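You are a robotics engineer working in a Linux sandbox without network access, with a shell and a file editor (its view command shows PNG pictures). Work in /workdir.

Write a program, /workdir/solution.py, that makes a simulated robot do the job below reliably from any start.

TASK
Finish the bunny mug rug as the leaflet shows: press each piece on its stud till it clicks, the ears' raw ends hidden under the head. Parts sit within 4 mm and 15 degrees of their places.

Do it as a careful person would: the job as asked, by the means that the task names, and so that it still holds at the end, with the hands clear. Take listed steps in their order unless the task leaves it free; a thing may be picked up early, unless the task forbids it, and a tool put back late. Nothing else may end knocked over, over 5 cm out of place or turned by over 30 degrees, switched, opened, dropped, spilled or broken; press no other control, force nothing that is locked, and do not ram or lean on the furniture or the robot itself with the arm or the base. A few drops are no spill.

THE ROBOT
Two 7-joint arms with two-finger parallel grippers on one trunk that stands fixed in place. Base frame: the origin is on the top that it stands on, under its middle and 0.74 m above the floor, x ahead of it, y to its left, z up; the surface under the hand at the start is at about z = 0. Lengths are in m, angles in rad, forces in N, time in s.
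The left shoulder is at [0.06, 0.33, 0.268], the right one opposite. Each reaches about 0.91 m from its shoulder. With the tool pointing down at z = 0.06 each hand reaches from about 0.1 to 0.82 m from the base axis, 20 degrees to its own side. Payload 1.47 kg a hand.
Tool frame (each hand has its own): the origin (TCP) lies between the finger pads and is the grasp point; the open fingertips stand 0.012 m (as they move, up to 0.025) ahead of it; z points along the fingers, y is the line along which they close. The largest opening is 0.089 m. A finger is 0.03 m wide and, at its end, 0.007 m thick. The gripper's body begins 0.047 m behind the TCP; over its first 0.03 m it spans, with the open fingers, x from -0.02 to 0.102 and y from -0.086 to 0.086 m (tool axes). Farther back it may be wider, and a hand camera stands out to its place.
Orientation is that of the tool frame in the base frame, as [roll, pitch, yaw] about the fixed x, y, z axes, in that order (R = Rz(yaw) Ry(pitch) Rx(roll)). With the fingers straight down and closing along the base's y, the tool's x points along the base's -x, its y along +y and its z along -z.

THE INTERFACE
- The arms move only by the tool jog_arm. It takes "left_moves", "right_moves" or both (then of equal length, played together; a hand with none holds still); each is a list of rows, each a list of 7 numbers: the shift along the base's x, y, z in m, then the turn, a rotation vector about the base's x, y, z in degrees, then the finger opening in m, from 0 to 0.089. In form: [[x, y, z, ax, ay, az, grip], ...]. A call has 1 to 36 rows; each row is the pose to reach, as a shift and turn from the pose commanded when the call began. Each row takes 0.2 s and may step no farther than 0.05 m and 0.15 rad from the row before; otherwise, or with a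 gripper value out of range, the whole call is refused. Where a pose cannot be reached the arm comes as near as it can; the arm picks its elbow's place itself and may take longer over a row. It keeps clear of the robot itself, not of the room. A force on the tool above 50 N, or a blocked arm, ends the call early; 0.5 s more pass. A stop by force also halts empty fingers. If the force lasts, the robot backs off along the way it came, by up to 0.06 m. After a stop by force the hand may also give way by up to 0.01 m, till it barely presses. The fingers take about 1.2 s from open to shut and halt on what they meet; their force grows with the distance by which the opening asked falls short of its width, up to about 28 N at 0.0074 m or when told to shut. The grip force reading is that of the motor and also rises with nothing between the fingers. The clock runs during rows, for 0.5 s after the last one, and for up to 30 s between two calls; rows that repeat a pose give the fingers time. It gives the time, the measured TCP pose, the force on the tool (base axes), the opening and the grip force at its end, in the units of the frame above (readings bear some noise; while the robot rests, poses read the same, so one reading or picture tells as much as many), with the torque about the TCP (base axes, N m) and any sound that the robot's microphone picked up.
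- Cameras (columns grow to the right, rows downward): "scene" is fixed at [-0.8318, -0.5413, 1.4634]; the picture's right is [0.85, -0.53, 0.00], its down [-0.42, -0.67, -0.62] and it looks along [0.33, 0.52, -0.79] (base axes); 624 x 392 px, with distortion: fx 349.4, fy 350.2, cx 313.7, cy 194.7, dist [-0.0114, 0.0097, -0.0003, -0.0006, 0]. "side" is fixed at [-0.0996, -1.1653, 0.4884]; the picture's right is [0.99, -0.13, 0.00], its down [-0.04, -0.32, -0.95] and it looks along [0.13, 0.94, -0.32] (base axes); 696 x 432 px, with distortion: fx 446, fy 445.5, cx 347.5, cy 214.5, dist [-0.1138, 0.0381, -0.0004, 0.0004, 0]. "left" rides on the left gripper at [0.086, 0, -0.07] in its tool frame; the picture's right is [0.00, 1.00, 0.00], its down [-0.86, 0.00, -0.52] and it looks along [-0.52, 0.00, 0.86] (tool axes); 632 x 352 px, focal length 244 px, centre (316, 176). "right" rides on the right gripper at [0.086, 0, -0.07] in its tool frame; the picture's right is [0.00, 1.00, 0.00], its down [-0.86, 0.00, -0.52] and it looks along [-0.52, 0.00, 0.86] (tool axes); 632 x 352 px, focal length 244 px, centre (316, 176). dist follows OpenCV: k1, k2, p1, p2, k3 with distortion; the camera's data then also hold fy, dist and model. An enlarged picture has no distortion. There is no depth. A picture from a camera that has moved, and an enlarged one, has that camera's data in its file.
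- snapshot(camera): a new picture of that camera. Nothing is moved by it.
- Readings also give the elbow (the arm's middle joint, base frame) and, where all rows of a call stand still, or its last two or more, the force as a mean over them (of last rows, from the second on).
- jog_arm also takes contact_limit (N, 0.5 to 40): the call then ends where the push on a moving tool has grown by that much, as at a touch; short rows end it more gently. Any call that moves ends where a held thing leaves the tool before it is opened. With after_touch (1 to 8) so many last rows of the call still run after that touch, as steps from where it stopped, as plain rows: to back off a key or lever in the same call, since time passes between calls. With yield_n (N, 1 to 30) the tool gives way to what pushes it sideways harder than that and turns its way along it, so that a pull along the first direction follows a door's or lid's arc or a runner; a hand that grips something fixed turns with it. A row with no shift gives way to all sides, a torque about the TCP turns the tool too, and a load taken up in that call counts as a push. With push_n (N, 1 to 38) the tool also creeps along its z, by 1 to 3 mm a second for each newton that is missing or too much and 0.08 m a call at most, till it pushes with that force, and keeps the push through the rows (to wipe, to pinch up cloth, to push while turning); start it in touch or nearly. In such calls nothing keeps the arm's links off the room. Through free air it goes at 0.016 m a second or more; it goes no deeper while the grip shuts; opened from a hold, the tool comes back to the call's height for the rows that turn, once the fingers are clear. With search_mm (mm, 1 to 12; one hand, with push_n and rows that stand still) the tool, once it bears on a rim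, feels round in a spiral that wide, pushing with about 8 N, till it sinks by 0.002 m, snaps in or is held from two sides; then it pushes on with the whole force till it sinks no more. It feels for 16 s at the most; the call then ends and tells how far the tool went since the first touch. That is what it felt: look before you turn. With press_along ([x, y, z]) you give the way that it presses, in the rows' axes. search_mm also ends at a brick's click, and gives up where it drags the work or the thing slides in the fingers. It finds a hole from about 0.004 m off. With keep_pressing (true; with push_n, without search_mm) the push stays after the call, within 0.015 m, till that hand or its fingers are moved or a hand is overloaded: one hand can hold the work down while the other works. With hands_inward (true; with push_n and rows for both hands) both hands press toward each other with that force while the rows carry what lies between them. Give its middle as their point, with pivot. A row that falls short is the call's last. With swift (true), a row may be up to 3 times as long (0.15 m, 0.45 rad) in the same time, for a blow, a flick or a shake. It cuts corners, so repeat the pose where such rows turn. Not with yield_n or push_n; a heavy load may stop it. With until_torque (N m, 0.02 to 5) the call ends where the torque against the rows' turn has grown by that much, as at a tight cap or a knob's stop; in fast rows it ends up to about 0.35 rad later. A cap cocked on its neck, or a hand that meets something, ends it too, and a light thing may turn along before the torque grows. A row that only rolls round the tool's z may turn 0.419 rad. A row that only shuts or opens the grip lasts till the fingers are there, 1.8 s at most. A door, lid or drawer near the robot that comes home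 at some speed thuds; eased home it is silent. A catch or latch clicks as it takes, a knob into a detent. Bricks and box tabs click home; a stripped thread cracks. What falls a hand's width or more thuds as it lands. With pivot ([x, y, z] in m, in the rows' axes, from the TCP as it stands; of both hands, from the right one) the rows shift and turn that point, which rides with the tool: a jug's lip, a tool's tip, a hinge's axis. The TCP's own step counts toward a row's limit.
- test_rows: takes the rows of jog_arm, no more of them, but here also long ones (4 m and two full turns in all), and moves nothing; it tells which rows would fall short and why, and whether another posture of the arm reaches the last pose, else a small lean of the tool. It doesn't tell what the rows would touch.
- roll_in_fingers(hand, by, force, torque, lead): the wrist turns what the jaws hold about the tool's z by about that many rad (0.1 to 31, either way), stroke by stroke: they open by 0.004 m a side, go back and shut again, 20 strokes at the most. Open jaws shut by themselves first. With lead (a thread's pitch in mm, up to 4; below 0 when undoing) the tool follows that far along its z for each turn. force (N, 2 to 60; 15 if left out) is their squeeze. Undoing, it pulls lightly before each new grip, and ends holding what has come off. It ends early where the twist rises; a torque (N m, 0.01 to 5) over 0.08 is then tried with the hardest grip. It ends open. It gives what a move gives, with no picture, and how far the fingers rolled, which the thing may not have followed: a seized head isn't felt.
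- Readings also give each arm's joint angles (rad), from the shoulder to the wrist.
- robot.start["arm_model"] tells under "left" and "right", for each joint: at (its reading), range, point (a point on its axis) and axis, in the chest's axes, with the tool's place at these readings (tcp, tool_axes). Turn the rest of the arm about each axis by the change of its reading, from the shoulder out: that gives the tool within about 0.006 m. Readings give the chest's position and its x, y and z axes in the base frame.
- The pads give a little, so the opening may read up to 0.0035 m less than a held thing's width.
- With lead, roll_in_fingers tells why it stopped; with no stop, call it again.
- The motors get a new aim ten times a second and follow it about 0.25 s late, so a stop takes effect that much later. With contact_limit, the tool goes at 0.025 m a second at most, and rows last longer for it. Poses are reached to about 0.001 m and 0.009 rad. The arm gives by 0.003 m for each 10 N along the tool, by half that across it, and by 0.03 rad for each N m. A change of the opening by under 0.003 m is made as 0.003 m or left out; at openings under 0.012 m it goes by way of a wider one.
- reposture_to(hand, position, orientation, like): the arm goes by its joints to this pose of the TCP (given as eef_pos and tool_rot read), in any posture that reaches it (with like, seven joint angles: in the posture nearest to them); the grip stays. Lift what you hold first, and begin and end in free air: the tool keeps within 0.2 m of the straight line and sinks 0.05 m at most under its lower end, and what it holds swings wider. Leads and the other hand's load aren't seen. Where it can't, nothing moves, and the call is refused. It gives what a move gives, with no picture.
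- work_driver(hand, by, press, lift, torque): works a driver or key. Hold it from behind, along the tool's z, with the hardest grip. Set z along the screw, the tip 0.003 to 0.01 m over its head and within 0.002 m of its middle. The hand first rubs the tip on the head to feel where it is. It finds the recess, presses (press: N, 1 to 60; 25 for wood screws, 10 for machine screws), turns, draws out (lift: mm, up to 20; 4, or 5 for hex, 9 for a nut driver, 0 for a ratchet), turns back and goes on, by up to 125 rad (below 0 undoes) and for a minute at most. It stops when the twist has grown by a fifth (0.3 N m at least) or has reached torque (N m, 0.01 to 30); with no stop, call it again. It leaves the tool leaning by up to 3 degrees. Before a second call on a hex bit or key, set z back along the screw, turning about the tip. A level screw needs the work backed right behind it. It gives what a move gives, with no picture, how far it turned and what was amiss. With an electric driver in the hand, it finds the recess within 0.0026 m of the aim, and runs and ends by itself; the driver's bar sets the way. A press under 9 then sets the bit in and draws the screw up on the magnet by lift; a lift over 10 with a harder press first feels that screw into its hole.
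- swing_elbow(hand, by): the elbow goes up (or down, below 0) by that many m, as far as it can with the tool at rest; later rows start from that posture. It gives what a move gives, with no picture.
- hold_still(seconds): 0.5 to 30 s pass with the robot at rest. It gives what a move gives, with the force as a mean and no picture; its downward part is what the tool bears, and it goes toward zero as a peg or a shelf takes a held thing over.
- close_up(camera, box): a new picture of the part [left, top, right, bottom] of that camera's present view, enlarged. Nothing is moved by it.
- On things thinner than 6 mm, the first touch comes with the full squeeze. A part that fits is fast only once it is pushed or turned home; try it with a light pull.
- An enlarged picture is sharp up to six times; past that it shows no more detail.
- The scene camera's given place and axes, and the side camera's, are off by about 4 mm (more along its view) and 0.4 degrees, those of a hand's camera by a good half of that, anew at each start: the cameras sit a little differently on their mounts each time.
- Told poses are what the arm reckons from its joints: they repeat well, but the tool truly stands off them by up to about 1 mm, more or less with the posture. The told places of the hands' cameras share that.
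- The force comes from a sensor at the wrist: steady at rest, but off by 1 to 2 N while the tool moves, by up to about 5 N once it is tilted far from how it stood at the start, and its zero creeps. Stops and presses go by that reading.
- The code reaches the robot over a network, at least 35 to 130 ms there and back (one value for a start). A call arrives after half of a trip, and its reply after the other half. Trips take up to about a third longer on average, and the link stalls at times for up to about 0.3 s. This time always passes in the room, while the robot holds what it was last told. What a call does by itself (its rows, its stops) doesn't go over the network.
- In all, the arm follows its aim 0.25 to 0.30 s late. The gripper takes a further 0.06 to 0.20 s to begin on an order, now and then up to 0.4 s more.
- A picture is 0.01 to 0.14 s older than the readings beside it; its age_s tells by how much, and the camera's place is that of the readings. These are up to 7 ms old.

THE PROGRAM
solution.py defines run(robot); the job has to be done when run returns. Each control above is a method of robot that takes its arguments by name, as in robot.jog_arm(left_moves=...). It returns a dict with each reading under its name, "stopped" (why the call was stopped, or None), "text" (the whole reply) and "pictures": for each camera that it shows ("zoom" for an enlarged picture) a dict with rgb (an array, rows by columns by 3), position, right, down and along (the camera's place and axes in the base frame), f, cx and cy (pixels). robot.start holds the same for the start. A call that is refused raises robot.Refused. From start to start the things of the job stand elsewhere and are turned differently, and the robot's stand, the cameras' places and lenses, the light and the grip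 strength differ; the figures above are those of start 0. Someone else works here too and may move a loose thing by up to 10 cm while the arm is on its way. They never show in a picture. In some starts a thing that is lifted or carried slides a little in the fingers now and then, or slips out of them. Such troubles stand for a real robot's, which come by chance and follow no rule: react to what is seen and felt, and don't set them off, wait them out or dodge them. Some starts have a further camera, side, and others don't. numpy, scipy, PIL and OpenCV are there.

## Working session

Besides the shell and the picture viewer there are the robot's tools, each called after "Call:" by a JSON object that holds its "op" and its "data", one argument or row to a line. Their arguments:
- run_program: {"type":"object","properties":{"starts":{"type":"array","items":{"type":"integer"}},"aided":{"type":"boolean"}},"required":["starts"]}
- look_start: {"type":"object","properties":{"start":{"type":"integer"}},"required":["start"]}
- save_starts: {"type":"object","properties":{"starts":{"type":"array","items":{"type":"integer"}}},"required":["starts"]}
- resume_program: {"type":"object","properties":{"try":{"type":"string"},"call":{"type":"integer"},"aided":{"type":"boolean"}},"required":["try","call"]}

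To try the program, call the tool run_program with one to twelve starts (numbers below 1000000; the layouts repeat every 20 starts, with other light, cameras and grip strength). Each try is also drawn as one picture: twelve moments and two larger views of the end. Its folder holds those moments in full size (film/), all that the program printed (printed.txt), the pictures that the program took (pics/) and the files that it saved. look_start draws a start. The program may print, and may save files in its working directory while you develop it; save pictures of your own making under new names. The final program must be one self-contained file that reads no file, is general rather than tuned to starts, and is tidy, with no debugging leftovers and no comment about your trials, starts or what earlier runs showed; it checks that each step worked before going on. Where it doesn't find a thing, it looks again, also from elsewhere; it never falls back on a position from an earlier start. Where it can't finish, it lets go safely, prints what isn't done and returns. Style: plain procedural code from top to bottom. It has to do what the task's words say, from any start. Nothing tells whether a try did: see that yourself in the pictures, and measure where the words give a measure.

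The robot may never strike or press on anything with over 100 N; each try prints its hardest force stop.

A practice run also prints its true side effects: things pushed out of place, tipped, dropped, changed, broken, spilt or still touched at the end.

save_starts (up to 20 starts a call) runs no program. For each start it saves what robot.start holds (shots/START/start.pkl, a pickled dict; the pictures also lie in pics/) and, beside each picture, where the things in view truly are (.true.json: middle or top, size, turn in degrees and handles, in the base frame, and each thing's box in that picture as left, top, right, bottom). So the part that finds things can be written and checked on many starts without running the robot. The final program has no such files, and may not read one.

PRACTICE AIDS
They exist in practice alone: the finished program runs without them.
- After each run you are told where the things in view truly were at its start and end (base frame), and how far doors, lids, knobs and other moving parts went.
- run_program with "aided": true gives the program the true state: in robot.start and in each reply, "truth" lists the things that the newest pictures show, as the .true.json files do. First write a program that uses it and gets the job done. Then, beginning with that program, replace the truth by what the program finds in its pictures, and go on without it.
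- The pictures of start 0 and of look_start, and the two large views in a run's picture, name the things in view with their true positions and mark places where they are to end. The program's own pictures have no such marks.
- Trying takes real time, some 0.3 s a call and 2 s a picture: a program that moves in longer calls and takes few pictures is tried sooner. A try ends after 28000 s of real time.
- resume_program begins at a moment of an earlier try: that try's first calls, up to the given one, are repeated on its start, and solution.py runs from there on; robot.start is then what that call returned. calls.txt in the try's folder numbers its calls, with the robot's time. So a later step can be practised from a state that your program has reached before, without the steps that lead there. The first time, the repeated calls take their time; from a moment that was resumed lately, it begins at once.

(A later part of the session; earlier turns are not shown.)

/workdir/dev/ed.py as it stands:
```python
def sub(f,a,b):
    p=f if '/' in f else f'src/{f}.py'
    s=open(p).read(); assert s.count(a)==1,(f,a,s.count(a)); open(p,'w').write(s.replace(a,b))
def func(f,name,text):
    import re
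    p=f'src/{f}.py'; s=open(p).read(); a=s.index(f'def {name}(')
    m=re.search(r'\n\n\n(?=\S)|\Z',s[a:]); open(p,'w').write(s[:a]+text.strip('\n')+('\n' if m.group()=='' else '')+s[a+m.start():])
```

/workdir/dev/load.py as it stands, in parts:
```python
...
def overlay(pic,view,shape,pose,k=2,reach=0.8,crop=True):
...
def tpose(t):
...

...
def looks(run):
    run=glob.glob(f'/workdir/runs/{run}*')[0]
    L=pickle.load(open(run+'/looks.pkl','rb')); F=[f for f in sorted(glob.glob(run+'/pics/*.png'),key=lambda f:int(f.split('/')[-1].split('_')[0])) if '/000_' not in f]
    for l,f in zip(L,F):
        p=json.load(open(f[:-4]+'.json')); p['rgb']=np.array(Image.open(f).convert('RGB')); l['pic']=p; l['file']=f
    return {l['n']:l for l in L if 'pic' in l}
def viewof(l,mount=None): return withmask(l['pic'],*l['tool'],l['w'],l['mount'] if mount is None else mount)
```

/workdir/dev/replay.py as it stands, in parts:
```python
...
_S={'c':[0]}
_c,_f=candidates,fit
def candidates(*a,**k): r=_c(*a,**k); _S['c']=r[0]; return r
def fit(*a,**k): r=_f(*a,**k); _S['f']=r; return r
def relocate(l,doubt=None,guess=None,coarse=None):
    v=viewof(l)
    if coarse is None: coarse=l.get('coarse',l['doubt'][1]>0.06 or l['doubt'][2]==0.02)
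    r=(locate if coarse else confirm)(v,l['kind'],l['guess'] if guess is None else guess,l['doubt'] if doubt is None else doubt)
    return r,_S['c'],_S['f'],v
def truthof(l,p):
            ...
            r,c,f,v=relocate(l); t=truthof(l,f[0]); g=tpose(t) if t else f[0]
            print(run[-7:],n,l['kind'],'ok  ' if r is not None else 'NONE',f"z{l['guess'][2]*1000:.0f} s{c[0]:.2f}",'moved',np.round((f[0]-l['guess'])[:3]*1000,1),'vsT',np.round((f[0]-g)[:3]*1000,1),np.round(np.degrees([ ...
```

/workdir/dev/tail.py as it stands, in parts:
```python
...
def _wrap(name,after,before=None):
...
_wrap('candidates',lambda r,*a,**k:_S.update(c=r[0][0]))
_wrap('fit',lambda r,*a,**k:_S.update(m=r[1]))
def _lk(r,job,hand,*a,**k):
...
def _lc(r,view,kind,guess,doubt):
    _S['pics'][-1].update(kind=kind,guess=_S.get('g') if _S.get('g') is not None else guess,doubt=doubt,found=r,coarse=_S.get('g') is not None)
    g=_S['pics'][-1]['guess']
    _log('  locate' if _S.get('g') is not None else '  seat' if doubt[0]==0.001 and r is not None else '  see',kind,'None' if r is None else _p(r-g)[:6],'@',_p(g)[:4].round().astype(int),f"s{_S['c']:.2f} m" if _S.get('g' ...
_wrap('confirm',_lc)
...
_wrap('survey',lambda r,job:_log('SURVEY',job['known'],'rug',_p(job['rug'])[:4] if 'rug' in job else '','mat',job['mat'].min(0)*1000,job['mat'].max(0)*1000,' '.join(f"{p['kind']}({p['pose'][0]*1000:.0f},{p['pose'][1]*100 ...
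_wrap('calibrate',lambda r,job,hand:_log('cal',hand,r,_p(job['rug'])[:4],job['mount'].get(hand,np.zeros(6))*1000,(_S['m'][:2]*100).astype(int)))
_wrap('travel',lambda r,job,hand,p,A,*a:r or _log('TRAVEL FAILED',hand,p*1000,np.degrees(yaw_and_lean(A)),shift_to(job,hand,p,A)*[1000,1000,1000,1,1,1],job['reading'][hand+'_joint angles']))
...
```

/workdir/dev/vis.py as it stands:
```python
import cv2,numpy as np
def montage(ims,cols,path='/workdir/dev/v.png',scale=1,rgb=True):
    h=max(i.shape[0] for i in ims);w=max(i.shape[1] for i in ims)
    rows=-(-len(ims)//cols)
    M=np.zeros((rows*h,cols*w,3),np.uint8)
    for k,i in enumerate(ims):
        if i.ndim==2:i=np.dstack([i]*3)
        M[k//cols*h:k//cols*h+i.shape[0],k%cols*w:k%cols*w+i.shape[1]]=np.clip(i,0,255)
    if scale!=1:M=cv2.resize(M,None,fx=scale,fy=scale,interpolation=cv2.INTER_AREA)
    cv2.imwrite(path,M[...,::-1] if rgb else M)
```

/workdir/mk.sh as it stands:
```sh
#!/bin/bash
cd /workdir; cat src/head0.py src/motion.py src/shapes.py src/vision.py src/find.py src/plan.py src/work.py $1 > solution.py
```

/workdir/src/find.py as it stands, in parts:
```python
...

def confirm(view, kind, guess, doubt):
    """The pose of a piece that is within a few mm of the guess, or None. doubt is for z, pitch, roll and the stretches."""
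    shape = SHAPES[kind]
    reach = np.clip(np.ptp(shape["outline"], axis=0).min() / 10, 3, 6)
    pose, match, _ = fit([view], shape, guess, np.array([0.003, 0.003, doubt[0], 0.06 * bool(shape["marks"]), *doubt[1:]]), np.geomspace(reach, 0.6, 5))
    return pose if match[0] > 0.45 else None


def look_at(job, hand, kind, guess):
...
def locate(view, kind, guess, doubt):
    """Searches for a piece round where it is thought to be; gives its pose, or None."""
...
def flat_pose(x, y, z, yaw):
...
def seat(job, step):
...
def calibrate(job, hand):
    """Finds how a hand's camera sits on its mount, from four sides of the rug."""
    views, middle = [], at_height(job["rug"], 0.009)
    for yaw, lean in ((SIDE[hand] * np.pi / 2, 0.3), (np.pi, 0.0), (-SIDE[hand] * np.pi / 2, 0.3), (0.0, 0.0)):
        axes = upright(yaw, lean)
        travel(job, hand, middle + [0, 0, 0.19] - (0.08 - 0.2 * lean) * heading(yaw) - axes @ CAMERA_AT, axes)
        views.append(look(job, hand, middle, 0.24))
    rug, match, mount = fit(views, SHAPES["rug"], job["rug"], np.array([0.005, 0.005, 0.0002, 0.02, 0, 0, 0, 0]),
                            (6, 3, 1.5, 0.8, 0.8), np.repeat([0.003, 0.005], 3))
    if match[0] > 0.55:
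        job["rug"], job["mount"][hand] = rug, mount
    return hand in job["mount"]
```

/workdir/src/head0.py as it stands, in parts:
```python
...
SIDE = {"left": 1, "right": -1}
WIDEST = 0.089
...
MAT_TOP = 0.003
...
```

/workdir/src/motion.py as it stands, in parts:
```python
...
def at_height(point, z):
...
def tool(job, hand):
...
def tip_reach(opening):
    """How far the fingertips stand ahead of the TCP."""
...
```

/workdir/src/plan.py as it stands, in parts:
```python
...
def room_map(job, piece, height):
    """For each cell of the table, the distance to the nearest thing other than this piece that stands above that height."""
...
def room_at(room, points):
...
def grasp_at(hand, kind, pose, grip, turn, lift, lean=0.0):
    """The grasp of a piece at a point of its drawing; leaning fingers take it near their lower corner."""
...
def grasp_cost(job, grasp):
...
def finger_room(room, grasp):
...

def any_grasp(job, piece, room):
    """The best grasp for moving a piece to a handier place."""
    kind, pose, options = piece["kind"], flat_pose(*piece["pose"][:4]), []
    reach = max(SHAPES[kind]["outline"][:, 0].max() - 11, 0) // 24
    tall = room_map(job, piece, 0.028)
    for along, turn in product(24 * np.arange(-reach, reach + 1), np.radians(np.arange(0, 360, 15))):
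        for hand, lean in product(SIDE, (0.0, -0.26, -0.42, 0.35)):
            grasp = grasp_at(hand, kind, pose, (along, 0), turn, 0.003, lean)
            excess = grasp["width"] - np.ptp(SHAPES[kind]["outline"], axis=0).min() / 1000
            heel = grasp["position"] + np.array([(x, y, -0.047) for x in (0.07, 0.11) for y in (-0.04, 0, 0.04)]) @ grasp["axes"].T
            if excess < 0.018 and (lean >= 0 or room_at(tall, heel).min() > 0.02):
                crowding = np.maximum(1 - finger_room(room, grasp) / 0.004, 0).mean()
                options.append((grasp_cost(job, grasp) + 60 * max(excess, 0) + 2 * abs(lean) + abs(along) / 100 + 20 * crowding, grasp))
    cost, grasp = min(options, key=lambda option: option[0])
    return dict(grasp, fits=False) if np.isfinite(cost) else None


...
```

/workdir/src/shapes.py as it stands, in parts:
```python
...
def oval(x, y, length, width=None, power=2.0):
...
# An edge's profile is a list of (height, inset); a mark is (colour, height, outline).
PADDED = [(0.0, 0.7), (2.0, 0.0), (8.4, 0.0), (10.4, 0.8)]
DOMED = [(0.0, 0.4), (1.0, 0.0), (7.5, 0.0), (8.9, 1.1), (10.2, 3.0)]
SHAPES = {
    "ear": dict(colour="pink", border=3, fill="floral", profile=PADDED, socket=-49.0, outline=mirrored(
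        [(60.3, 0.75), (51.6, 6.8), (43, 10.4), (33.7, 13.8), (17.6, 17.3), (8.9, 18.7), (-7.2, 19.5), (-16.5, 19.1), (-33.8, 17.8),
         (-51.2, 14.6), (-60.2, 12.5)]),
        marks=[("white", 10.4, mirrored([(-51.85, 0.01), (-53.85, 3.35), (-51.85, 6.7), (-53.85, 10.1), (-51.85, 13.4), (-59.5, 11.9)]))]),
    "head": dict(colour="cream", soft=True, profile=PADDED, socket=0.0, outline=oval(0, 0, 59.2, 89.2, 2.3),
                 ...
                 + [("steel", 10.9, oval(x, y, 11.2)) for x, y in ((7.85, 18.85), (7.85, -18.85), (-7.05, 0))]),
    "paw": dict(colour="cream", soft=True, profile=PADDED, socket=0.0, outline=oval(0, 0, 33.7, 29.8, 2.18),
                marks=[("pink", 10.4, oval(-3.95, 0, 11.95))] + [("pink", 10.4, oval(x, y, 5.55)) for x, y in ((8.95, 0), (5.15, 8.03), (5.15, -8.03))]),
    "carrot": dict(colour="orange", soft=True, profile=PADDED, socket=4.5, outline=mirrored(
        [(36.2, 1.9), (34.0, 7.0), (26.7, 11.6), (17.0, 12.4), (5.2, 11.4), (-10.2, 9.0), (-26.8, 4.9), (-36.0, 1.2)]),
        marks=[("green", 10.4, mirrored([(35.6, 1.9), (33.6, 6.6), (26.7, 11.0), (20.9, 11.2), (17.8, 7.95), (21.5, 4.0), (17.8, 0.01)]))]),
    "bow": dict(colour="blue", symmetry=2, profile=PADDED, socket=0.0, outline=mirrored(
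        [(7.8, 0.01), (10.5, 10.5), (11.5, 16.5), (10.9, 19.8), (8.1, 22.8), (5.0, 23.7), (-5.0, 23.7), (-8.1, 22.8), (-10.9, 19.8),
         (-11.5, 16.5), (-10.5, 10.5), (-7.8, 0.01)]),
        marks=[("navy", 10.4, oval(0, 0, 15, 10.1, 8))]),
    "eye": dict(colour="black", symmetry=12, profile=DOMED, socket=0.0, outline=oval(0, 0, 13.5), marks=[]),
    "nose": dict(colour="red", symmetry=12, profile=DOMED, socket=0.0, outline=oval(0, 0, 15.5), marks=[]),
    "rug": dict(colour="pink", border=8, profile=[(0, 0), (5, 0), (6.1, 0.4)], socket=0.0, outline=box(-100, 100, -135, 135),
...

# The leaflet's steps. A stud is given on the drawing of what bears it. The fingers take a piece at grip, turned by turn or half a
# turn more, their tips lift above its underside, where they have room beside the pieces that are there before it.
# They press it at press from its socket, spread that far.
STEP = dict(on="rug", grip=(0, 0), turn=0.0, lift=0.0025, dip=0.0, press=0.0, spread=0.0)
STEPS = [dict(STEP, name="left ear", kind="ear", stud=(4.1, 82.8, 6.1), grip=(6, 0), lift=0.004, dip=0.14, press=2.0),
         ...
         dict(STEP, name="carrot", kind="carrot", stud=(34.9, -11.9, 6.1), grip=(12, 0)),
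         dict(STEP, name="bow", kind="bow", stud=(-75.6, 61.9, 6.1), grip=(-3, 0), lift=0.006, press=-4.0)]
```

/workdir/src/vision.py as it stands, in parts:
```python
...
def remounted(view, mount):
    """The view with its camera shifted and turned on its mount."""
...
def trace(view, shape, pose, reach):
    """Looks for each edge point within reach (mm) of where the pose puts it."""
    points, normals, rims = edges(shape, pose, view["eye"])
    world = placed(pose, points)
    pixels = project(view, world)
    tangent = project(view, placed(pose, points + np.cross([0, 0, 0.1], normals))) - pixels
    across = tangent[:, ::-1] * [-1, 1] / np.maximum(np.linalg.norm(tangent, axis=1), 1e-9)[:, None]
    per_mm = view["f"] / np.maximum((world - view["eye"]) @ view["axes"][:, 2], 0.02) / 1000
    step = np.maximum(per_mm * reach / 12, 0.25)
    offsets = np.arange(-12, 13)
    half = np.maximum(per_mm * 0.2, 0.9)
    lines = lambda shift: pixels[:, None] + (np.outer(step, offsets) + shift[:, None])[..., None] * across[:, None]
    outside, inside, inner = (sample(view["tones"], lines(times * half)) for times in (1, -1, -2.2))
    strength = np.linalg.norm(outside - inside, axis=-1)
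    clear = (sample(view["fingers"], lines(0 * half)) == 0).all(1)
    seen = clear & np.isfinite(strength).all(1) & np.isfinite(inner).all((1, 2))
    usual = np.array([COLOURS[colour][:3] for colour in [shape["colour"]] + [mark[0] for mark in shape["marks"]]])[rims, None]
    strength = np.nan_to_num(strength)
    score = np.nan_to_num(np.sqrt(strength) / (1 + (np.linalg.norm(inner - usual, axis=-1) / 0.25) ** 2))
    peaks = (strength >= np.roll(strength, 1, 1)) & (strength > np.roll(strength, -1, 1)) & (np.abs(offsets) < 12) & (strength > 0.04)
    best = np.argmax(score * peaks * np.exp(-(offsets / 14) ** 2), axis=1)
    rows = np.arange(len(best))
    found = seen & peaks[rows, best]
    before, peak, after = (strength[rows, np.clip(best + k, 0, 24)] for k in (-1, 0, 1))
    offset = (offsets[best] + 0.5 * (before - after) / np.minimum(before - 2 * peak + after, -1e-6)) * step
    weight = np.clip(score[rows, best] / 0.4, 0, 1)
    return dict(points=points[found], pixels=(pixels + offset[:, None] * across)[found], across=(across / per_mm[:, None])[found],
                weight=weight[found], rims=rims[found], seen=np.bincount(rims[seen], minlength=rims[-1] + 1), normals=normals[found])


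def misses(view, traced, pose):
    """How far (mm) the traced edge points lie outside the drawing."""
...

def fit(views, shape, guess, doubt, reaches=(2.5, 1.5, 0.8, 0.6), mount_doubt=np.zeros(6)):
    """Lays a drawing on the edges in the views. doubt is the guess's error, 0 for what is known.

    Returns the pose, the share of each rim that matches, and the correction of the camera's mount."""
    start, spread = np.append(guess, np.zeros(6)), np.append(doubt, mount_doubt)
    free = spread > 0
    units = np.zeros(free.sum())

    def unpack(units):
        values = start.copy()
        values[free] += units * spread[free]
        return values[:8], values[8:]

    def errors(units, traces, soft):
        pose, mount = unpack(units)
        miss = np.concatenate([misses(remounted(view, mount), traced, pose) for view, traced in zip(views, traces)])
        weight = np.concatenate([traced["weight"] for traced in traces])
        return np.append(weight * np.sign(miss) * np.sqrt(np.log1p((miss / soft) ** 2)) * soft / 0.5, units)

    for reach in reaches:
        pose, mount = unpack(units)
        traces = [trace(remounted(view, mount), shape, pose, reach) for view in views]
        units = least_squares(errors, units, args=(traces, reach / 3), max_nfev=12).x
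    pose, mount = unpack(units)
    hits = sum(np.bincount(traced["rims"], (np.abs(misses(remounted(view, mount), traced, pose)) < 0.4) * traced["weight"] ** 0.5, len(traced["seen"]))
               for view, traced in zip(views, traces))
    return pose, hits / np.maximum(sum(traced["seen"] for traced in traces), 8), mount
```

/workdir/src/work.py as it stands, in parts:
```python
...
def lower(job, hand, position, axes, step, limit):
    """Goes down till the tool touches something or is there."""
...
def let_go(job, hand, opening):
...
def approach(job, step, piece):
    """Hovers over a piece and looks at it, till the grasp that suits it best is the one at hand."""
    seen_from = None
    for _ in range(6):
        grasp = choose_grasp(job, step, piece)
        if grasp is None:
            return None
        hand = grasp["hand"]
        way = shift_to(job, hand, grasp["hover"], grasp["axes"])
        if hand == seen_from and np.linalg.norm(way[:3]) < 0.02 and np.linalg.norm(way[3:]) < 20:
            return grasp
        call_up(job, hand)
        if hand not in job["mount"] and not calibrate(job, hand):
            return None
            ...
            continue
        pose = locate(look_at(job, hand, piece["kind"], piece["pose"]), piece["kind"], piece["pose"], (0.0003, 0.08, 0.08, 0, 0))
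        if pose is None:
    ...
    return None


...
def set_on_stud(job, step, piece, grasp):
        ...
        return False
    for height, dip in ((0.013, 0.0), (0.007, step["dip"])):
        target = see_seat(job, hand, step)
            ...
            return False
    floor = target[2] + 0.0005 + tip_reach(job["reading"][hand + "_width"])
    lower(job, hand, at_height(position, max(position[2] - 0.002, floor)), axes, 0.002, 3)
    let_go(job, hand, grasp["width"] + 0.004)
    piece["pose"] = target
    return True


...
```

```bash
cd /workdir && python3 - <<'E'
exec(open('/workdir/dev/ed.py').read())
sub('shapes','"bow": dict(colour="blue", symmetry=2, profile=PADDED,','"bow": dict(colour="blue", symmetry=2, profile=[(0.0, 1.4), (1.9, 0.0), (8.0, 0.0), (10.0, 0.7)],')
sub('shapes','("navy", 10.4,','("navy", 10.0,')
sub('shapes','oval(0, 0, 15.5)','oval(0, 0, 15.35)')
sub('shapes','(8.4, 0.0), (10.4, 0.8)]','(8.4, 0.0), (10.4, 0.9)]')
sub('shapes','[(36.2, 1.9), (34.0, 7.0), (26.7, 11.6), (17.0, 12.4), (5.2, 11.4), (-10.2, 9.0), (-26.8, 4.9), (-36.0, 1.2)]','[(36.4, 1.9), (34.0, 7.3), (26.7, 11.7), (17.0, 12.5), (5.2, 11.5), (-10.2, 9.2), (-26.8, 4.9), (-35.9, 1.2)]')
sub('shapes','(20.9, 11.2), (17.8, 7.95), (21.5, 4.0), (17.8, 0.01)','(20.6, 11.2), (17.4, 7.85), (21.2, 3.9), (17.4, 0.01)')
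sub('shapes','oval(-3.95, 0, 11.95)','oval(-4.1, 0, 12)')
sub('shapes','oval(0, 0, 33.7, 29.8, 2.18)','oval(0, 0, 33.7, 29.8, 2.22)')
E
cat > dev/t24.py <<'E'
exec(open('/workdir/dev/replay.py').read().split("if __name__")[0])
L=looks('020_start19'); ims=[]
for n in (348,443):
    l=L[n]
    r,c,f,v=relocate(l,doubt=(0.001,.008,.008,0,0),coarse=False); t=truthof(l,f[0])
    ims.append(overlay(l['pic'],v,SHAPES['head'],f[0],k=3,crop=True))
    ims.append(overlay(l['pic'],v,SHAPES['head'],l['guess'],k=3,crop=True,reach=2))
montage(ims,4)
E
python3 dev/t24.py
```

```text
(no output)
```

View /workdir/dev/v.png

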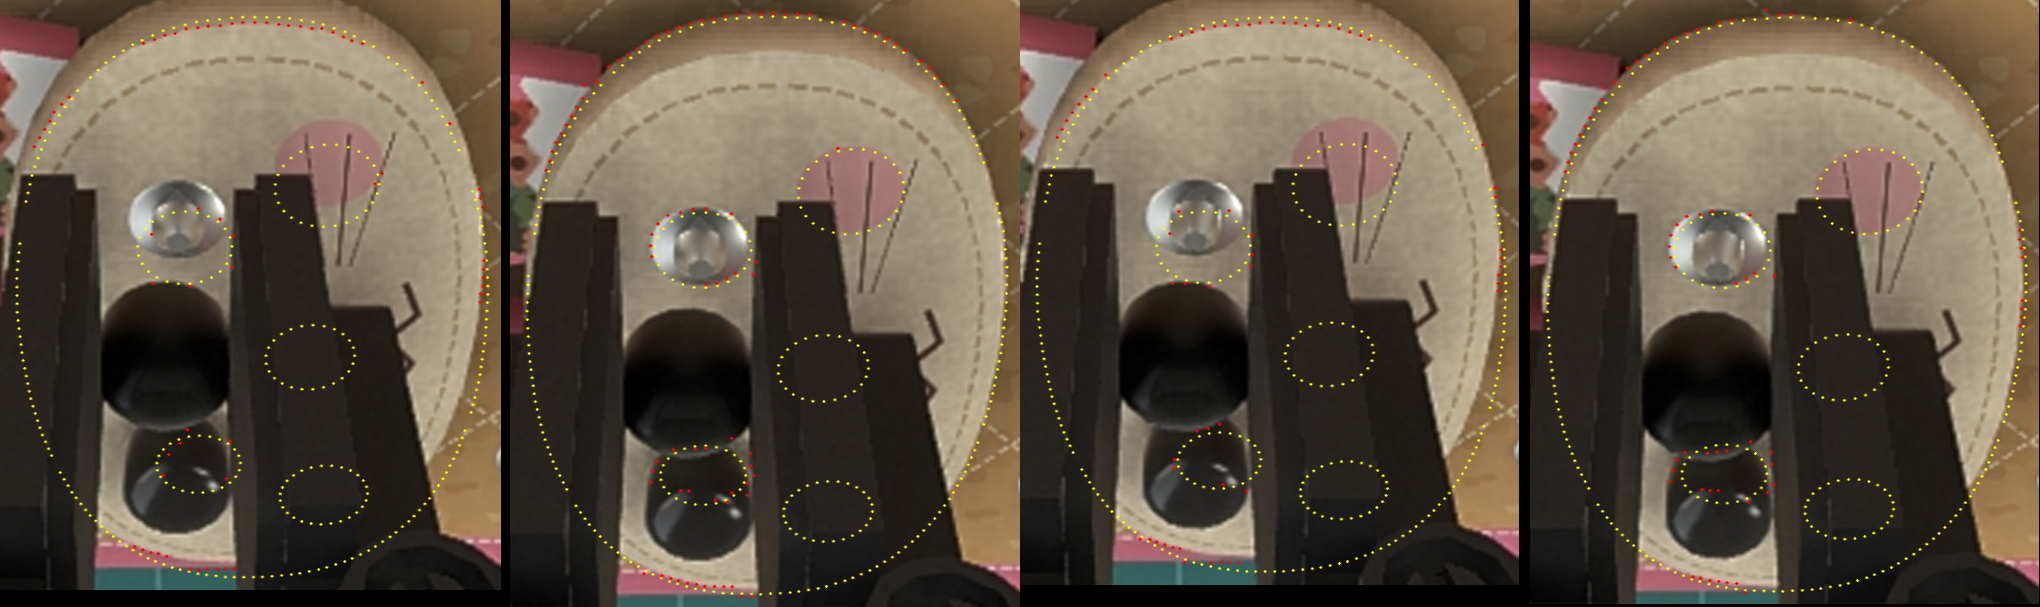

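```bash
cd /workdir && python3 - <<'E'
exec(open('/workdir/dev/ed.py').read())
s=open('src/vision.py').read()
a=s.index('    hits = sum(np.bincount'); 
s=s[:a]+'''    hits = sum((np.abs(misses(remounted(view, mount), traced, pose)) < 0.4) @ np.sqrt(traced["weight"]) for view, traced in zip(views, traces))
    return pose, hits / max(sum(traced["seen"] for traced in traces), 16), mount


'''
s=s.replace('rims=rims[found], seen=np.bincount(rims[seen], minlength=rims[-1] + 1), normals=normals[found])','seen=seen.sum())')
s=s.replace('the share of each rim that matches','the share of the edges in sight that match').replace('reaches=(2.5, 1.5, 0.8, 0.6), mount_doubt','reaches, mount_doubt')
open('src/vision.py','w').write(s)
func('find','confirm','''
def confirm(view, kind, guess, doubt):
    """The pose of a thing that is within a few mm of the guess, or None. doubt is for z, pitch, roll and the stretches."""
    doubt = np.array([0.003, 0.003, doubt[0], 0.06 * bool(SHAPES[kind]["marks"]), *doubt[1:]])
    pose, match, _ = max((fit([view], SHAPES[kind], guess, doubt, np.geomspace(reach, 0.6, count))
                          for reach, count in ((1.5, 3), (3, 4), (6, 5))), key=lambda result: result[1])
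    return pose if match > 0.42 else None
''')
sub('find','    if match[0] > 0.55:','    if match > 0.45:')
sub('dev/tail.py',"_wrap('fit',lambda r,*a,**k:_S.update(m=r[1]))","_S['ms']=[0]\n_wrap('fit',lambda r,*a,**k:(_S['ms'].append(r[1]),_S.update(m=int(100*max(_S['ms'][-3:])))))")
sub('dev/tail.py',"(_S['m']*100).astype(int)[:3]","_S['m']")
sub('dev/tail.py',"(_S['m'][:2]*100).astype(int)","int(100*_S['ms'][-1])")
sub('dev/replay.py',"r=_f(*a,**k); _S['f']=r; return r","\n    r=_f(*a,**k)\n    if _S.get('f') is None or r[1]>_S['f'][1]: _S['f']=r\n    return r")
sub('dev/replay.py',"    v=viewof(l)\n","    v=viewof(l); _S['f']=None\n")
sub('dev/replay.py',"(f[1]*100).astype(int)[:2]","int(f[1]*100)")
E
cat > dev/t25.py <<'E'
exec(open('/workdir/dev/replay.py').read().split("if __name__")[0])
from collections import defaultdict
R=defaultdict(list); t0=time.time(); N=0
for run in sys.argv[1].split(','):
  for n,l in looks(run).items():
    if not l.get('kind'): continue
    d=l['doubt']; coarse=d[1]>0.06
    if l['kind']=='head' and d[0]==0.001 and not coarse: d=(0.001,.008,.008,0,0)
    mode='hover' if coarse else 'hand' if d[2]==0.01 else 'base' if d[0]==0.001 else 'set'
    r,c,f,v=relocate(l,doubt=d,coarse=coarse); N+=1
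    if f is None: continue
    t=truthof(l,f[0]); e=(f[0]-tpose(t))[:3]*1000 if t else np.full(3,np.nan)
    if t and t['tilt']>4 or not np.hypot(*e[:2])<3 or f[1]<0.48: print(run,n,l['kind'],mode,int(f[1]*100),e.round(1),t and t['tilt'])
    else: R[l['kind'],mode].append(f[1]*100)
for k in sorted(R): print(k,len(R[k]),np.percentile(R[k],[0,25,50]).round())
print((time.time()-t0)/N)
E
python3 dev/t25.py 020_start19,021_start19,021_start1
```

```text
020_start19 148 head hover 91 [-7.3  0.4  0.4] 0
021_start19 442 rug base 46 [ 0.5 -0.9  0.2] 0
021_start19 450 rug base 9 [ 1.1 -0.9  0.9] 17
021_start19 451 bow set 9 [ -7.1   0.2 -47.5] 17
021_start19 481 bow hover 57 [-0.1 -3.2 -2.9] 7
021_start19 495 bow hover 59 [ 1.8  1.7 -2.9] 7
021_start19 503 bow hover 68 [ 2.6  2.  -2.9] 7
021_start19 506 bow hover 63 [-1.3 -4.7 -2.9] 7
021_start19 509 bow hover 62 [ 2.3  1.9 -2.9] 7
021_start19 516 bow hover 62 [ 0.1 -3.2 -2.9] 7
021_start19 519 bow hover 61 [-0.6 -4.6 -2.8] 7
021_start19 532 bow hover 65 [ 1.2  2.4 -2.9] 7
021_start19 539 bow hover 68 [-0.6 -3.  -2.9] 7
021_start19 542 bow hover 61 [-1.5 -3.9 -2.8] 7
021_start19 556 bow hover 56 [ 0.7 -4.1 -2.9] 7
021_start19 560 bow hover 60 [-2.2  4.6 -2.9] 7
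021_start19 564 bow hover 60 [ 0.6  3.7 -2.9] 7
021_start19 568 bow hover 60 [-2.2 -4.8 -2.9] 7
021_start19 571 bow hover 61 [ 1.7  1.7 -2.9] 7
021_start19 575 bow hover 55 [-1.   5.5 -2.8] 7
021_start1 442 rug base 46 [ 0.5 -0.9  0.2] 0
021_start1 450 rug base 9 [ 1.1 -0.9  0.9] 17
021_start1 451 bow set 9 [ -7.1   0.2 -47.5] 17
021_start1 481 bow hover 57 [-0.1 -3.2 -2.9] 7
021_start1 495 bow hover 59 [ 1.8  1.7 -2.9] 7
021_start1 503 bow hover 68 [ 2.6  2.  -2.9] 7
021_start1 506 bow hover 63 [-1.3 -4.7 -2.9] 7
021_start1 509 bow hover 62 [ 2.3  1.9 -2.9] 7
021_start1 516 bow hover 62 [ 0.1 -3.2 -2.9] 7
021_start1 519 bow hover 61 [-0.6 -4.6 -2.8] 7
021_start1 532 bow hover 65 [ 1.2  2.4 -2.9] 7
021_start1 539 bow hover 68 [-0.6 -3.  -2.9] 7
021_start1 542 bow hover 61 [-1.5 -3.9 -2.8] 7
021_start1 556 bow hover 56 [ 0.7 -4.1 -2.9] 7
021_start1 560 bow hover 60 [-2.2  4.6 -2.9] 7
021_start1 564 bow hover 60 [ 0.6  3.7 -2.9] 7
021_start1 568 bow hover 60 [-2.2 -4.8 -2.9] 7
021_start1 571 bow hover 61 [ 1.7  1.7 -2.9] 7
021_start1 575 bow hover 55 [-1.   5.5 -2.8] 7
('bow', 'hand') 6 [71. 74. 86.]
('bow', 'hover') 2 [88. 88. 88.]
('carrot', 'hand') 6 [66. 67. 70.]
('carrot', 'hover') 2 [80. 80. 80.]
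('carrot', 'set') 2 [78. 78. 78.]
('ear', 'hand') 24 [65. 69. 72.]
('ear', 'hover') 9 [80. 83. 84.]
('ear', 'set') 6 [85. 85. 85.]
('eye', 'hand') 22 [56. 59. 61.]
('eye', 'hover') 12 [62. 67. 69.]
('eye', 'set') 5 [83. 83. 85.]
('head', 'base') 32 [68. 71. 74.]
('head', 'hand') 9 [74. 80. 81.]
('head', 'hover') 4 [90. 90. 90.]
('head', 'set') 3 [87. 87. 87.]
('nose', 'hand') 11 [60. 69. 77.]
('nose', 'hover') 4 [83. 83. 84.]
('nose', 'set') 3 [74. 74. 74.]
('paw', 'hand') 16 [79. 86. 89.]
('paw', 'hover') 6 [94. 95. 96.]
('paw', 'set') 4 [89. 89. 90.]
('rug', 'base') 42 [54. 61. 70.]
0.1273847087165237
```

```bash
cd /workdir && sed -i "s#glob.glob(f'/workdir/runs/{run}\*')\[0\]#f'/workdir/runs/{run}'#" dev/load.py && ./lg 021_start1 246 285; grep -h -B1 "see \(ear\|head\|nose\|eye\|paw\|bow\|carrot\).*" runs/021_start1/log.txt | grep -A0 lower | head -0; for r in 021_start1 021_start19; do grep -v "  seat\|locate" runs/$r/log.txt | awk '/STEP/{s=$3" "$4} /lower/{if(prev~/ see /) print s, $0} {prev=$0}' | sed 's/  */ /g' | cut -c1-70; done
```

```text
246 ! stopped in row 6 (right hand): the held thing left the tool; the commanded pose is now the measured one []
246 press [4, 10, 14, 17, 21, 0]
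246 press_home True
246 -> True t 440.1
246 STEP nose
249 locate nose [4.9 -1.2 0. 0. 0.6 0.7] @ [450 -382 3 0] s0.89 m [89] T(456,-383,z3,y-150,t0)
249 grasp right fits r0.400 wrist99 lean-0.00 W15.4
251 lower left [-0. 0.3 1.] F[-0.1 0.2 0.] w25.7 g0.1
253 see nose [-0.9 -0.2 -0. 0. -0. -0.] @ [455 -383 3 90] m [61] T(455,-383,z3,y-149,t1)
255 pick True F[0.1 0.2 -0.5] w15.2 g24.8
260 see nose [1.5 -0.3 -0. 0. -0. 0.] @ [350 32 46 0] m [48] T(351,31,z44,y123,t0)
263 see nose [0.6 -1.8 -0. 0. -0.1 -0.] @ [351 33 44 -1] m [57] T(350,32,z41,y122,t1)
265 lower left [0.2 0.5 9.] F[0.1 0.4 1.2] w15.2 g24.1
270 see nose [-3.3 2.1 -0. 0. -0.1 -0.4] @ [351 33 32 -1] m [55] T(349,36,z30,y122,t21)
270 press_home False
270 -> False t 467.7
270 STEP nose
274 locate nose [-0.8 0.2 -0. 0. -0.8 -2.4] @ [348 35 31 -1] s0.85 m [74] T(349,36,z30,y122,t21)
274 grasp right SHIFT r0.465 wrist-53 lean-0.00 W15.4
276 lower left [-0.7 0. -0.5] F[-0.2 0.2 -0.3] w25.1 g0.1
279 pick True F[0. -0.1 -0.3] w15.5 g26.6
283 lower left [0.8 -0.8 -0.2] F[0. 0. -0.4] w15.5 g26.9
285 put down [347.3 146.7 3. -1.8]
285 -> False t 490.3
285 STEP nose
left ear 126 lower left [0.4 0.1 1.3] F[ 0.8 -0.1 2. ] w38.9 g24.7
left ear 135 lower left [0.5 0.1 3.6] F[-0.1 -0.2 0.7] w0.0 g20.8
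right ear 175 lower left [ 0.1 -0.2 3.8] F[-0.4 0. 0.4] w38.3 g23.7
right ear 196 lower left [0.4 0.3 1.7] F[0.8 0.1 0.7] w38.9 g23.9
right ear 205 lower left [ 0.8 -0.1 3.7] F[-0.4 0.2 0.6] w0.0 g15.0
head 231 lower left [0.3 0.2 3.5] F[-0.4 -0.1 0. ] w51.2 g3.5
head 240 lower left [ 0.1 -0.1 3.7] F[-0.2 0. 0.8] w30.0 g0.5
nose 265 lower left [0.2 0.5 9. ] F[0.1 0.4 1.2] w15.2 g24.1
nose 306 lower left [ 0.1 -0.1 2.8] F[-0.1 -0.3 1. ] w15.5 g27.5
nose 315 lower left [0.4 0.3 2.8] F[-0.5 -0.1 0.7] w0.0 g22.2
left eye 338 lower left [0.7 0.1 4.1] F[-0.5 -0.2 0.9] w13.9 g24.5
left eye 347 lower left [0.3 0.2 2.2] F[-0.2 -0.4 0.9] w0.0 g22.2
right eye 429 lower left [ 0.3 -0. 3.5] F[-0.1 -0.3 0.5] w13.9 g25.0
right eye 438 lower left [-0.2 0.6 2.4] F[-0.1 -0.3 1. ] w0.0 g22.1
left paw 462 lower left [0.1 0.6 4.2] F[ 0.2 -0.5 0.3] w25.1 g14.2
left paw 471 lower left [0. 0.7 3.3] F[-0.2 -0.3 0.3] w0.0 g20.3
right paw 511 lower left [ 0.5 -0.1 3.7] F[ 0. -0.6 0.5] w25.1 g13.7
right paw 520 lower left [0.8 0.2 4.1] F[ 0.1 -0.4 0.4] w0.0 g19.1
carrot 545 lower left [ 0.1 -0.1 5.1] F[ 0. -0.3 0.5] w19.1 g12.6
carrot 554 lower left [0.6 0.4 3.9] F[-0.1 -0.4 0.4] w0.0 g21.7
bow 581 lower left [0.4 0.5 3.4] F[-0.3 -0.4 0.5] w47.5 g24.8
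bow 590 lower left [0.7 0.4 3.8] F[ 0.1 -0.5 0.4] w0.0 g15.4
left ear 71 lower left [ 0.7 -0.3 0.8] F[0. 0.1 2.6] w38.8 g24.2
left ear 80 lower left [ 0.3 -0.6 3.4] F[0.2 0. 1.1] w0.0 g16.3
right ear 104 lower left [ 0.2 -0.1 3.4] F[-0.4 -0.1 0.9] w38.8 g24.5
right ear 128 lower left [ 0.3 -0.1 2.8] F[-0.6 -0.2 1.2] w38.8 g24.8
right ear 137 lower left [ 0.1 -0.2 3.4] F[-0.3 -0.2 1.2] w0.0 g21.5
head 162 lower left [ 0.2 -0.2 3.4] F[-0.3 -0.2 1. ] w50.8 g4.6
head 171 lower left [ 0.3 -0.2 3.3] F[-0.2 0.1 1.1] w30.0 g0.1
nose 198 lower left [ 0. -0.8 3.6] F[-0.1 0.1 0.3] w15.2 g25.0
nose 207 lower left [ 0.8 -0.4 2.3] F[-0.6 0.3 1.4] w0.0 g22.3
left eye 231 lower left [-0.2 -0.5 3.4] F[-0.3 0.5 1.2] w14.0 g24.5
left eye 240 lower left [ 0.5 -0.5 2.2] F[-0.4 0.3 1. ] w0.0 g22.2
right eye 282 lower left [0.3 0.2 3.2] F[-0.2 -0.7 0.4] w14.0 g26.0
right eye 291 lower left [ 0.3 -0.2 1.8] F[ 0. -0.2 0.7] w0.0 g21.9
left paw 318 lower left [ 0.6 -0.2 3.9] F[-0.1 0.7 0. ] w24.8 g15.5
left paw 327 lower left [0.4 0.3 3.5] F[-0.6 0.2 0.4] w0.0 g22.6
right paw 352 lower left [0. 0.6 2.1] F[ 0.4 -0.1 -0.4] w24.8 g15.5
right paw 373 lower left [-0.2 0. 4.6] F[-0.1 -0.4 -0.4] w24.8 g15.6
right paw 382 lower left [0.1 0.4 3.5] F[ 0.2 -0.2 0.7] w0.0 g22.3
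carrot 407 lower left [0. 0.2 4.9] F[ 0.4 -0.4 0.4] w18.8 g14.6
carrot 416 lower left [0.4 0.4 3.6] F[-0.2 0. 0.2] w0.0 g21.0
bow 446 lower left [0.7 0.1 3.2] F[-0.5 -0.1 0.3] w47.6 g26.4
```

```bash
cd /workdir && python3 - <<'E'
exec(open('/workdir/dev/ed.py').read())
sub('find','return pose if match > 0.42 else None','return pose if match > 0.35 else None')
sub('shapes','''# The leaflet's steps. A stud is given on the drawing of what bears it. The fingers take a piece at grip, turned by turn or half a
# turn more, their tips lift above its underside, where they have room beside the pieces that are there before it.
# They press it at press from its socket, spread that far.
STEP = dict(on="rug", grip=(0, 0), turn=0.0, lift=0.0025, dip=0.0, press=0.0, spread=0.0)''','''# The leaflet's steps. A stud is given on the drawing of what bears it. The fingers take a piece at grip, turned by turn or half a
# turn more, their tips lift above its underside. To spare its neighbours they set it down with its socket's end tipped by dip and
# their tips at least floor above the seat. They press it at press from its socket, spread that far.
STEP = dict(on="rug", grip=(0, 0), turn=0.0, lift=0.0025, dip=0.0, floor=0.0005, press=0.0, spread=0.0)''')
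sub('shapes','lift=0.006, press=-4.0)','lift=0.006, floor=0.0115, press=-4.0)')
func('plan','any_grasp','''
def any_grasp(job, step, piece, room):
    """The best grasp for moving a piece to a handier place."""
    kind, pose, options = piece["kind"], flat_pose(*piece["pose"][:4]), []
    outline = SHAPES[kind]["outline"]
    reach = max(outline[:, 0].max() - 11, 0) // 24
    holds = [((along, 0), turn, 0.018) for along in 24 * np.arange(-reach, reach + 1) for turn in np.radians(np.arange(0, 360, 15))]
    holds += [(step["grip"], step["turn"] + flip, WIDEST) for flip in (0, np.pi)]
    higher, tall = room_map(job, piece, pose[2] + 0.013), room_map(job, piece, 0.028)
    for (grip, turn, allowed), hand, lean in product(holds, SIDE, (0.0, -0.26, -0.42, 0.35)):
        grasp = grasp_at(hand, kind, pose, grip, turn, 0.003, lean)
        excess = max(grasp["width"] - np.ptp(outline, axis=0).min() / 1000, 0)
        heel = grasp["position"] + np.array([(x, y, -0.047) for x in (0.07, 0.11) for y in (-0.04, 0, 0.04)]) @ grasp["axes"].T
        if excess < allowed and (lean >= 0 or room_at(tall, heel).min() > 0.02):
            crowding = 20 * np.maximum(1 - finger_room(room, grasp) / 0.004, 0).mean() + 25 * (finger_room(higher, grasp).min() < 0.001)
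            options.append((grasp_cost(job, grasp) + 60 * excess + 2 * abs(lean) + np.hypot(*grip) / 100 + crowding, grasp))
    cost, grasp = min(options, key=lambda option: option[0])
    return dict(grasp, fits=False) if np.isfinite(cost) else None
''')
sub('plan','any_grasp(job, piece, room)\n','any_grasp(job, step, piece, room)\n')
sub('work','    for _ in range(6):\n        grasp = choose','    for attempt in range(6):\n        grasp = choose')
sub('work','if hand == seen_from and np.linalg.norm(way[:3]) < 0.02 and np.linalg.norm(way[3:]) < 20:','if hand == seen_from and (attempt > 2 or np.linalg.norm(way[:3]) < 0.02 and np.linalg.norm(way[3:]) < 20):')
sub('work','''        pose = locate(look_at(job, hand, piece["kind"], piece["pose"]), piece["kind"], piece["pose"], (0.0003, 0.08, 0.08, 0, 0))''',
'''        height_doubt = 0.003 if piece["pose"][2] > MAT_TOP else 0.0003
        pose = locate(look_at(job, hand, piece["kind"], piece["pose"]), piece["kind"], piece["pose"], (height_doubt, 0.08, 0.08, 0, 0))''')
sub('work','''    floor = target[2] + 0.0005 + tip_reach(job["reading"][hand + "_width"])
    lower(job, hand, at_height(position, max(position[2] - 0.002, floor)), axes, 0.002, 3)
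    let_go(job, hand, grasp["width"] + 0.004)
''','''    floor = target[2] + step["floor"] + tip_reach(job["reading"][hand + "_width"])
    lower(job, hand, at_height(position, max(position[2] - 0.002, floor)), axes, 0.002, 3)
    if tool(job, hand)[0][2] > max(position[2] + 0.0045, floor + 0.002):
        return False
    let_go(job, hand, grasp["width"] + 0.004)
''')
sub('work','''    for height, dip in ((0.013, 0.0), (0.007, step["dip"])):''','''    for height, dip in ((0.013, 0.0), (0.008, step["dip"])):''')
sub('dev/tail.py',"'  seat' if doubt[0]==0.001 and r is not None","'  seat' if doubt[0]==0.001 and r is not None and _S['m']>45")
E
./mk.sh dev/tail.py; grep -n "mkjob" -A12 dev/t8.py | head -30
```

```text
3:def mkjob(s):
4-    st=pickle.load(open(f'shots/{s}/start.pkl','rb')); T=truth(s)
5-    job=dict(reading=st,hand='right',foot={h:np.array(st['arm_model'][h]['point'][0][:2]) for h in SIDE},done=[],failed=[],mistaken=[])
6-    job['rug']=tpose([t for t in T if 'rug' in t['name']][0]); c=np.array([t for t in T if t['name'].endswith('mat')][0]['centre'][:2])
7-    job['mat']=c+np.array([[1,1],[1,-1],[-1,-1],[-1,1]])*[.185,.38]; job['leaflet']=c[0]+.195
8-    job['loose']=[dict(kind=t['name'].split()[-1],pose=lying_at(job,*tpose(t)[[0,1,3]])) for t in T if t['name'].split()[-1] in SHAPES and 'rug' not in t['name']]
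9-    return job
10-if __name__=='__main__':
11-  for s in range(20):
12:    job=mkjob(s); out=[];t0=time.time()
13-    for step in STEPS:
14-        P=[p for p in job['loose'] if p['kind']==step['kind']]
15-        if P:
16-            p=min(P,key=lambda p:np.hypot(*(p['pose']-seat(job,step))[:2])); g=choose_grasp(job,step,p)
17-            if g is None: out.append(f"NONE {p['kind']}")
18-            else:
19-                job['hand']=g['hand']; y,l=yaw_and_lean(g['axes']); r,_,w=posture(job,g['hand'],g['position'],y)
20-                out.append(g['hand'][0] if g['fits'] else f"[{p['kind']} {g['hand'][0]} r{r:.3f} w{np.degrees(w):.0f} l{l:.2f} W{g['width']*1000:.0f}]")
21-            job['loose']=[o for o in job['loose'] if o is not p]
22-        job['done'].append(step)
23-    print(s,*out,f'{time.time()-t0:.1f}s')
```

Call:
{"op": "run_program", "data": {
  "starts": [2,3,4,5],
  "aided": true
}}

```text
start 2: the program ran to its end; ended at 761 s after 480 calls; force stops 0; side effects: none; picture: runs/022_start2/film.png
truly, at the start (base frame, m): padded floral ear middle [0.42, 0.132, 0.008], turned -82.0 degrees; padded floral ear middle [0.435, -0.307, 0.008], turned -104.0 degrees; felt paw middle [0.523, 0.173, 0.008], turned 46.0 degrees; felt paw middle [0.268, -0.416, 0.008], turned -116.0 degrees; dotted bow middle [0.174, 0.023, 0.005], turned 87.0 degrees; felt carrot middle [0.301, -0.293, 0.008], turned -62.0 degrees; felt bunny head middle [0.288, 0.182, 0.01], turned 88.0 degrees; button eye middle [0.237, -0.372, 0.008], turned -90.0 degrees; button nose middle [0.483, -0.405, 0.008], turned -104.0 degrees; bunny mug rug middle [0.387, -0.08, 0.014], turned -90.0 degrees; teal class mat middle [0.382, -0.08, 0.002], turned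 -90.0 degrees; leaflet middle [0.677, -0.08, 0.133], turned -90.0 degrees
truly, at the end (base frame, m): padded floral ear middle [0.443, 0.006, 0.015], turned -92.0 degrees; padded floral ear middle [0.442, -0.035, 0.015], turned -90.0 degrees; felt paw middle [0.314, 0.032, 0.015], turned -90.0 degrees; felt paw middle [0.313, -0.06, 0.015], turned -91.0 degrees; dotted bow middle [0.314, -0.014, 0.015], turned 90.0 degrees; felt carrot middle [0.419, -0.088, 0.015], turned -91.0 degrees; felt bunny head middle [0.362, -0.014, 0.028], turned -90.0 degrees; button eye middle [0.37, -0.033, 0.036], turned -180.0 degrees; button eye middle [0.37, 0.005, 0.036], turned -94.0 degrees; button nose middle [0.355, -0.014, 0.036], turned -13.0 degrees; red fabric middle [0.314, -0.623, 0.021], its own corners [[0.376, -0.675, 0.014], [0.322, -0.529, 0.003], [0.314, -0.665, 0.045], [0.292, -0.782, 0.001]], 20% lying open
Every piece has clicked onto its stud.
calls 480 surveys 2 steps 14

start 3: the program ran to its end; ended at 883 s after 554 calls; force stops 0; side effects: none; picture: runs/022_start3/film.png
truly, at the start (base frame, m): padded floral ear middle [0.42, 0.182, 0.008], turned -82.0 degrees; padded floral ear middle [0.479, -0.348, 0.008], turned 145.0 degrees; felt paw middle [0.209, 0.218, 0.008], turned 97.0 degrees; felt paw middle [0.266, -0.418, 0.007], turned -47.0 degrees; dotted bow middle [0.517, 0.29, 0.008], turned -116.0 degrees; felt carrot middle [0.272, -0.317, 0.008], turned -5.0 degrees; felt bunny head middle [0.218, 0.11, 0.01], turned -155.0 degrees; button eye middle [0.256, -0.042, 0.008], turned 29.0 degrees; button eye middle [0.548, -0.077, 0.008], turned 75.0 degrees; button nose middle [0.258, 0.037, 0.008], turned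 133.0 degrees; leaflet middle [0.677, -0.03, 0.133], turned -90.0 degrees; bunny mug rug middle [0.387, -0.03, 0.014], turned -90.0 degrees; teal class mat middle [0.382, -0.03, 0.002], turned -90.0 degrees
truly, at the end (base frame, m): padded floral ear middle [0.439, 0.054, 0.015], turned -90.0 degrees; padded floral ear middle [0.439, 0.012, 0.015], turned -90.0 degrees; felt paw middle [0.309, 0.078, 0.015], turned -89.0 degrees; felt paw middle [0.31, -0.014, 0.015], turned -89.0 degrees; dotted bow middle [0.31, 0.032, 0.015], turned 90.0 degrees; felt carrot middle [0.416, -0.041, 0.015], turned -89.0 degrees; felt bunny head middle [0.358, 0.033, 0.028], turned -90.0 degrees; button eye middle [0.366, 0.052, 0.036], turned -60.0 degrees; button eye middle [0.366, 0.014, 0.036], turned 78.0 degrees; button nose middle [0.351, 0.033, 0.036], turned 128.0 degrees; red fabric middle [0.314, -0.573, 0.021], its own corners [[0.376, -0.625, 0.014], [0.322, -0.479, 0.003], [0.314, -0.615, 0.045], [0.292, -0.732, 0.001]], 20% lying open
Every piece has clicked onto its stud.
calls 554 surveys 3 steps 17

start 4: the program ran to its end; ended at 879 s after 544 calls; force stops 0; side effects: none; picture: runs/022_start4/film.png
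truly, at the start (base frame, m): padded floral ear middle [0.252, 0.079, 0.008], turned -121.0 degrees; padded floral ear middle [0.236, -0.386, 0.008], turned 10.0 degrees; felt paw middle [0.487, 0.096, 0.008], turned -85.0 degrees; felt paw middle [0.513, -0.493, 0.008], turned -167.0 degrees; dotted bow middle [0.488, 0.16, 0.008], turned -166.0 degrees; felt carrot middle [0.327, -0.514, 0.008], turned -43.0 degrees; felt bunny head middle [0.226, -0.053, 0.01], turned -70.0 degrees; button eye middle [0.394, -0.345, 0.008], turned -11.0 degrees; button eye middle [0.234, -0.146, 0.008], turned 65.0 degrees; button nose middle [0.24, -0.473, 0.008], turned 93.0 degrees; bunny mug rug middle [0.387, -0.18, 0.014], turned -90.0 degrees; teal class mat middle [0.382, -0.18, 0.002], turned -90.0 degrees; leaflet middle [0.677, -0.18, 0.133], turned -90.0 degrees
truly, at the end (base frame, m): padded floral ear middle [0.442, -0.097, 0.015], turned -91.0 degrees; padded floral ear middle [0.442, -0.138, 0.015], turned -90.0 degrees; felt paw middle [0.313, -0.072, 0.015], turned -90.0 degrees; felt paw middle [0.313, -0.164, 0.015], turned -88.0 degrees; dotted bow middle [0.313, -0.118, 0.015], turned -89.0 degrees; felt carrot middle [0.419, -0.191, 0.015], turned -91.0 degrees; felt bunny head middle [0.361, -0.117, 0.028], turned -89.0 degrees; button eye middle [0.369, -0.136, 0.036], turned -9.0 degrees; button nose middle [0.354, -0.118, 0.036], turned 124.0 degrees; red fabric middle [0.314, -0.723, 0.021], its own corners [[0.376, -0.775, 0.014], [0.322, -0.629, 0.003], [0.315, -0.765, 0.045], [0.292, -0.882, 0.001]], 20% lying open
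Every piece has clicked onto its stud.
calls 544 surveys 3 steps 15

start 5: the program ran to its end; ended at 879 s after 561 calls; force stops 0; side effects: none; picture: runs/022_start5/film.png
truly, at the start (base frame, m): padded floral ear middle [0.402, 0.405, 0.008], turned -86.0 degrees; padded floral ear middle [0.37, -0.19, 0.008], turned -145.0 degrees; felt paw middle [0.252, 0.154, 0.008], turned -88.0 degrees; felt paw middle [0.238, -0.079, 0.008], turned -153.0 degrees; dotted bow middle [0.513, 0.292, 0.008], turned 152.0 degrees; felt carrot middle [0.205, -0.283, 0.008], turned -56.0 degrees; felt bunny head middle [0.206, 0.254, 0.01], turned 50.0 degrees; button eye middle [0.254, -0.336, 0.008], turned 46.0 degrees; button eye middle [0.355, -0.325, 0.008], turned 90.0 degrees; button nose middle [0.52, -0.32, 0.008], turned -178.0 degrees; leaflet middle [0.677, 0.02, 0.133], turned -90.0 degrees; bunny mug rug middle [0.387, 0.02, 0.014], turned -90.0 degrees; teal class mat middle [0.382, 0.02, 0.002], turned -90.0 degrees
truly, at the end (base frame, m): padded floral ear middle [0.444, 0.062, 0.015], turned -91.0 degrees; padded floral ear middle [0.444, 0.105, 0.015], turned -90.0 degrees; felt paw middle [0.315, 0.13, 0.015], turned -89.0 degrees; felt paw middle [0.315, 0.038, 0.015], turned -90.0 degrees; dotted bow middle [0.315, 0.084, 0.015], turned -90.0 degrees; felt carrot middle [0.42, 0.009, 0.015], turned -91.0 degrees; felt bunny head middle [0.363, 0.084, 0.028], turned -89.0 degrees; button eye middle [0.371, 0.065, 0.036], turned 48.0 degrees; button eye middle [0.371, 0.103, 0.036], turned -179.0 degrees; button nose middle [0.356, 0.083, 0.036], turned 99.0 degrees; red fabric middle [0.314, -0.523, 0.021],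 its own corners [[0.376, -0.575, 0.014], [0.322, -0.429, 0.003], [0.314, -0.565, 0.045], [0.292, -0.682, 0.001]], 20% lying open
Every piece has clicked onto its stud.
calls 561 surveys 2 steps 18
```

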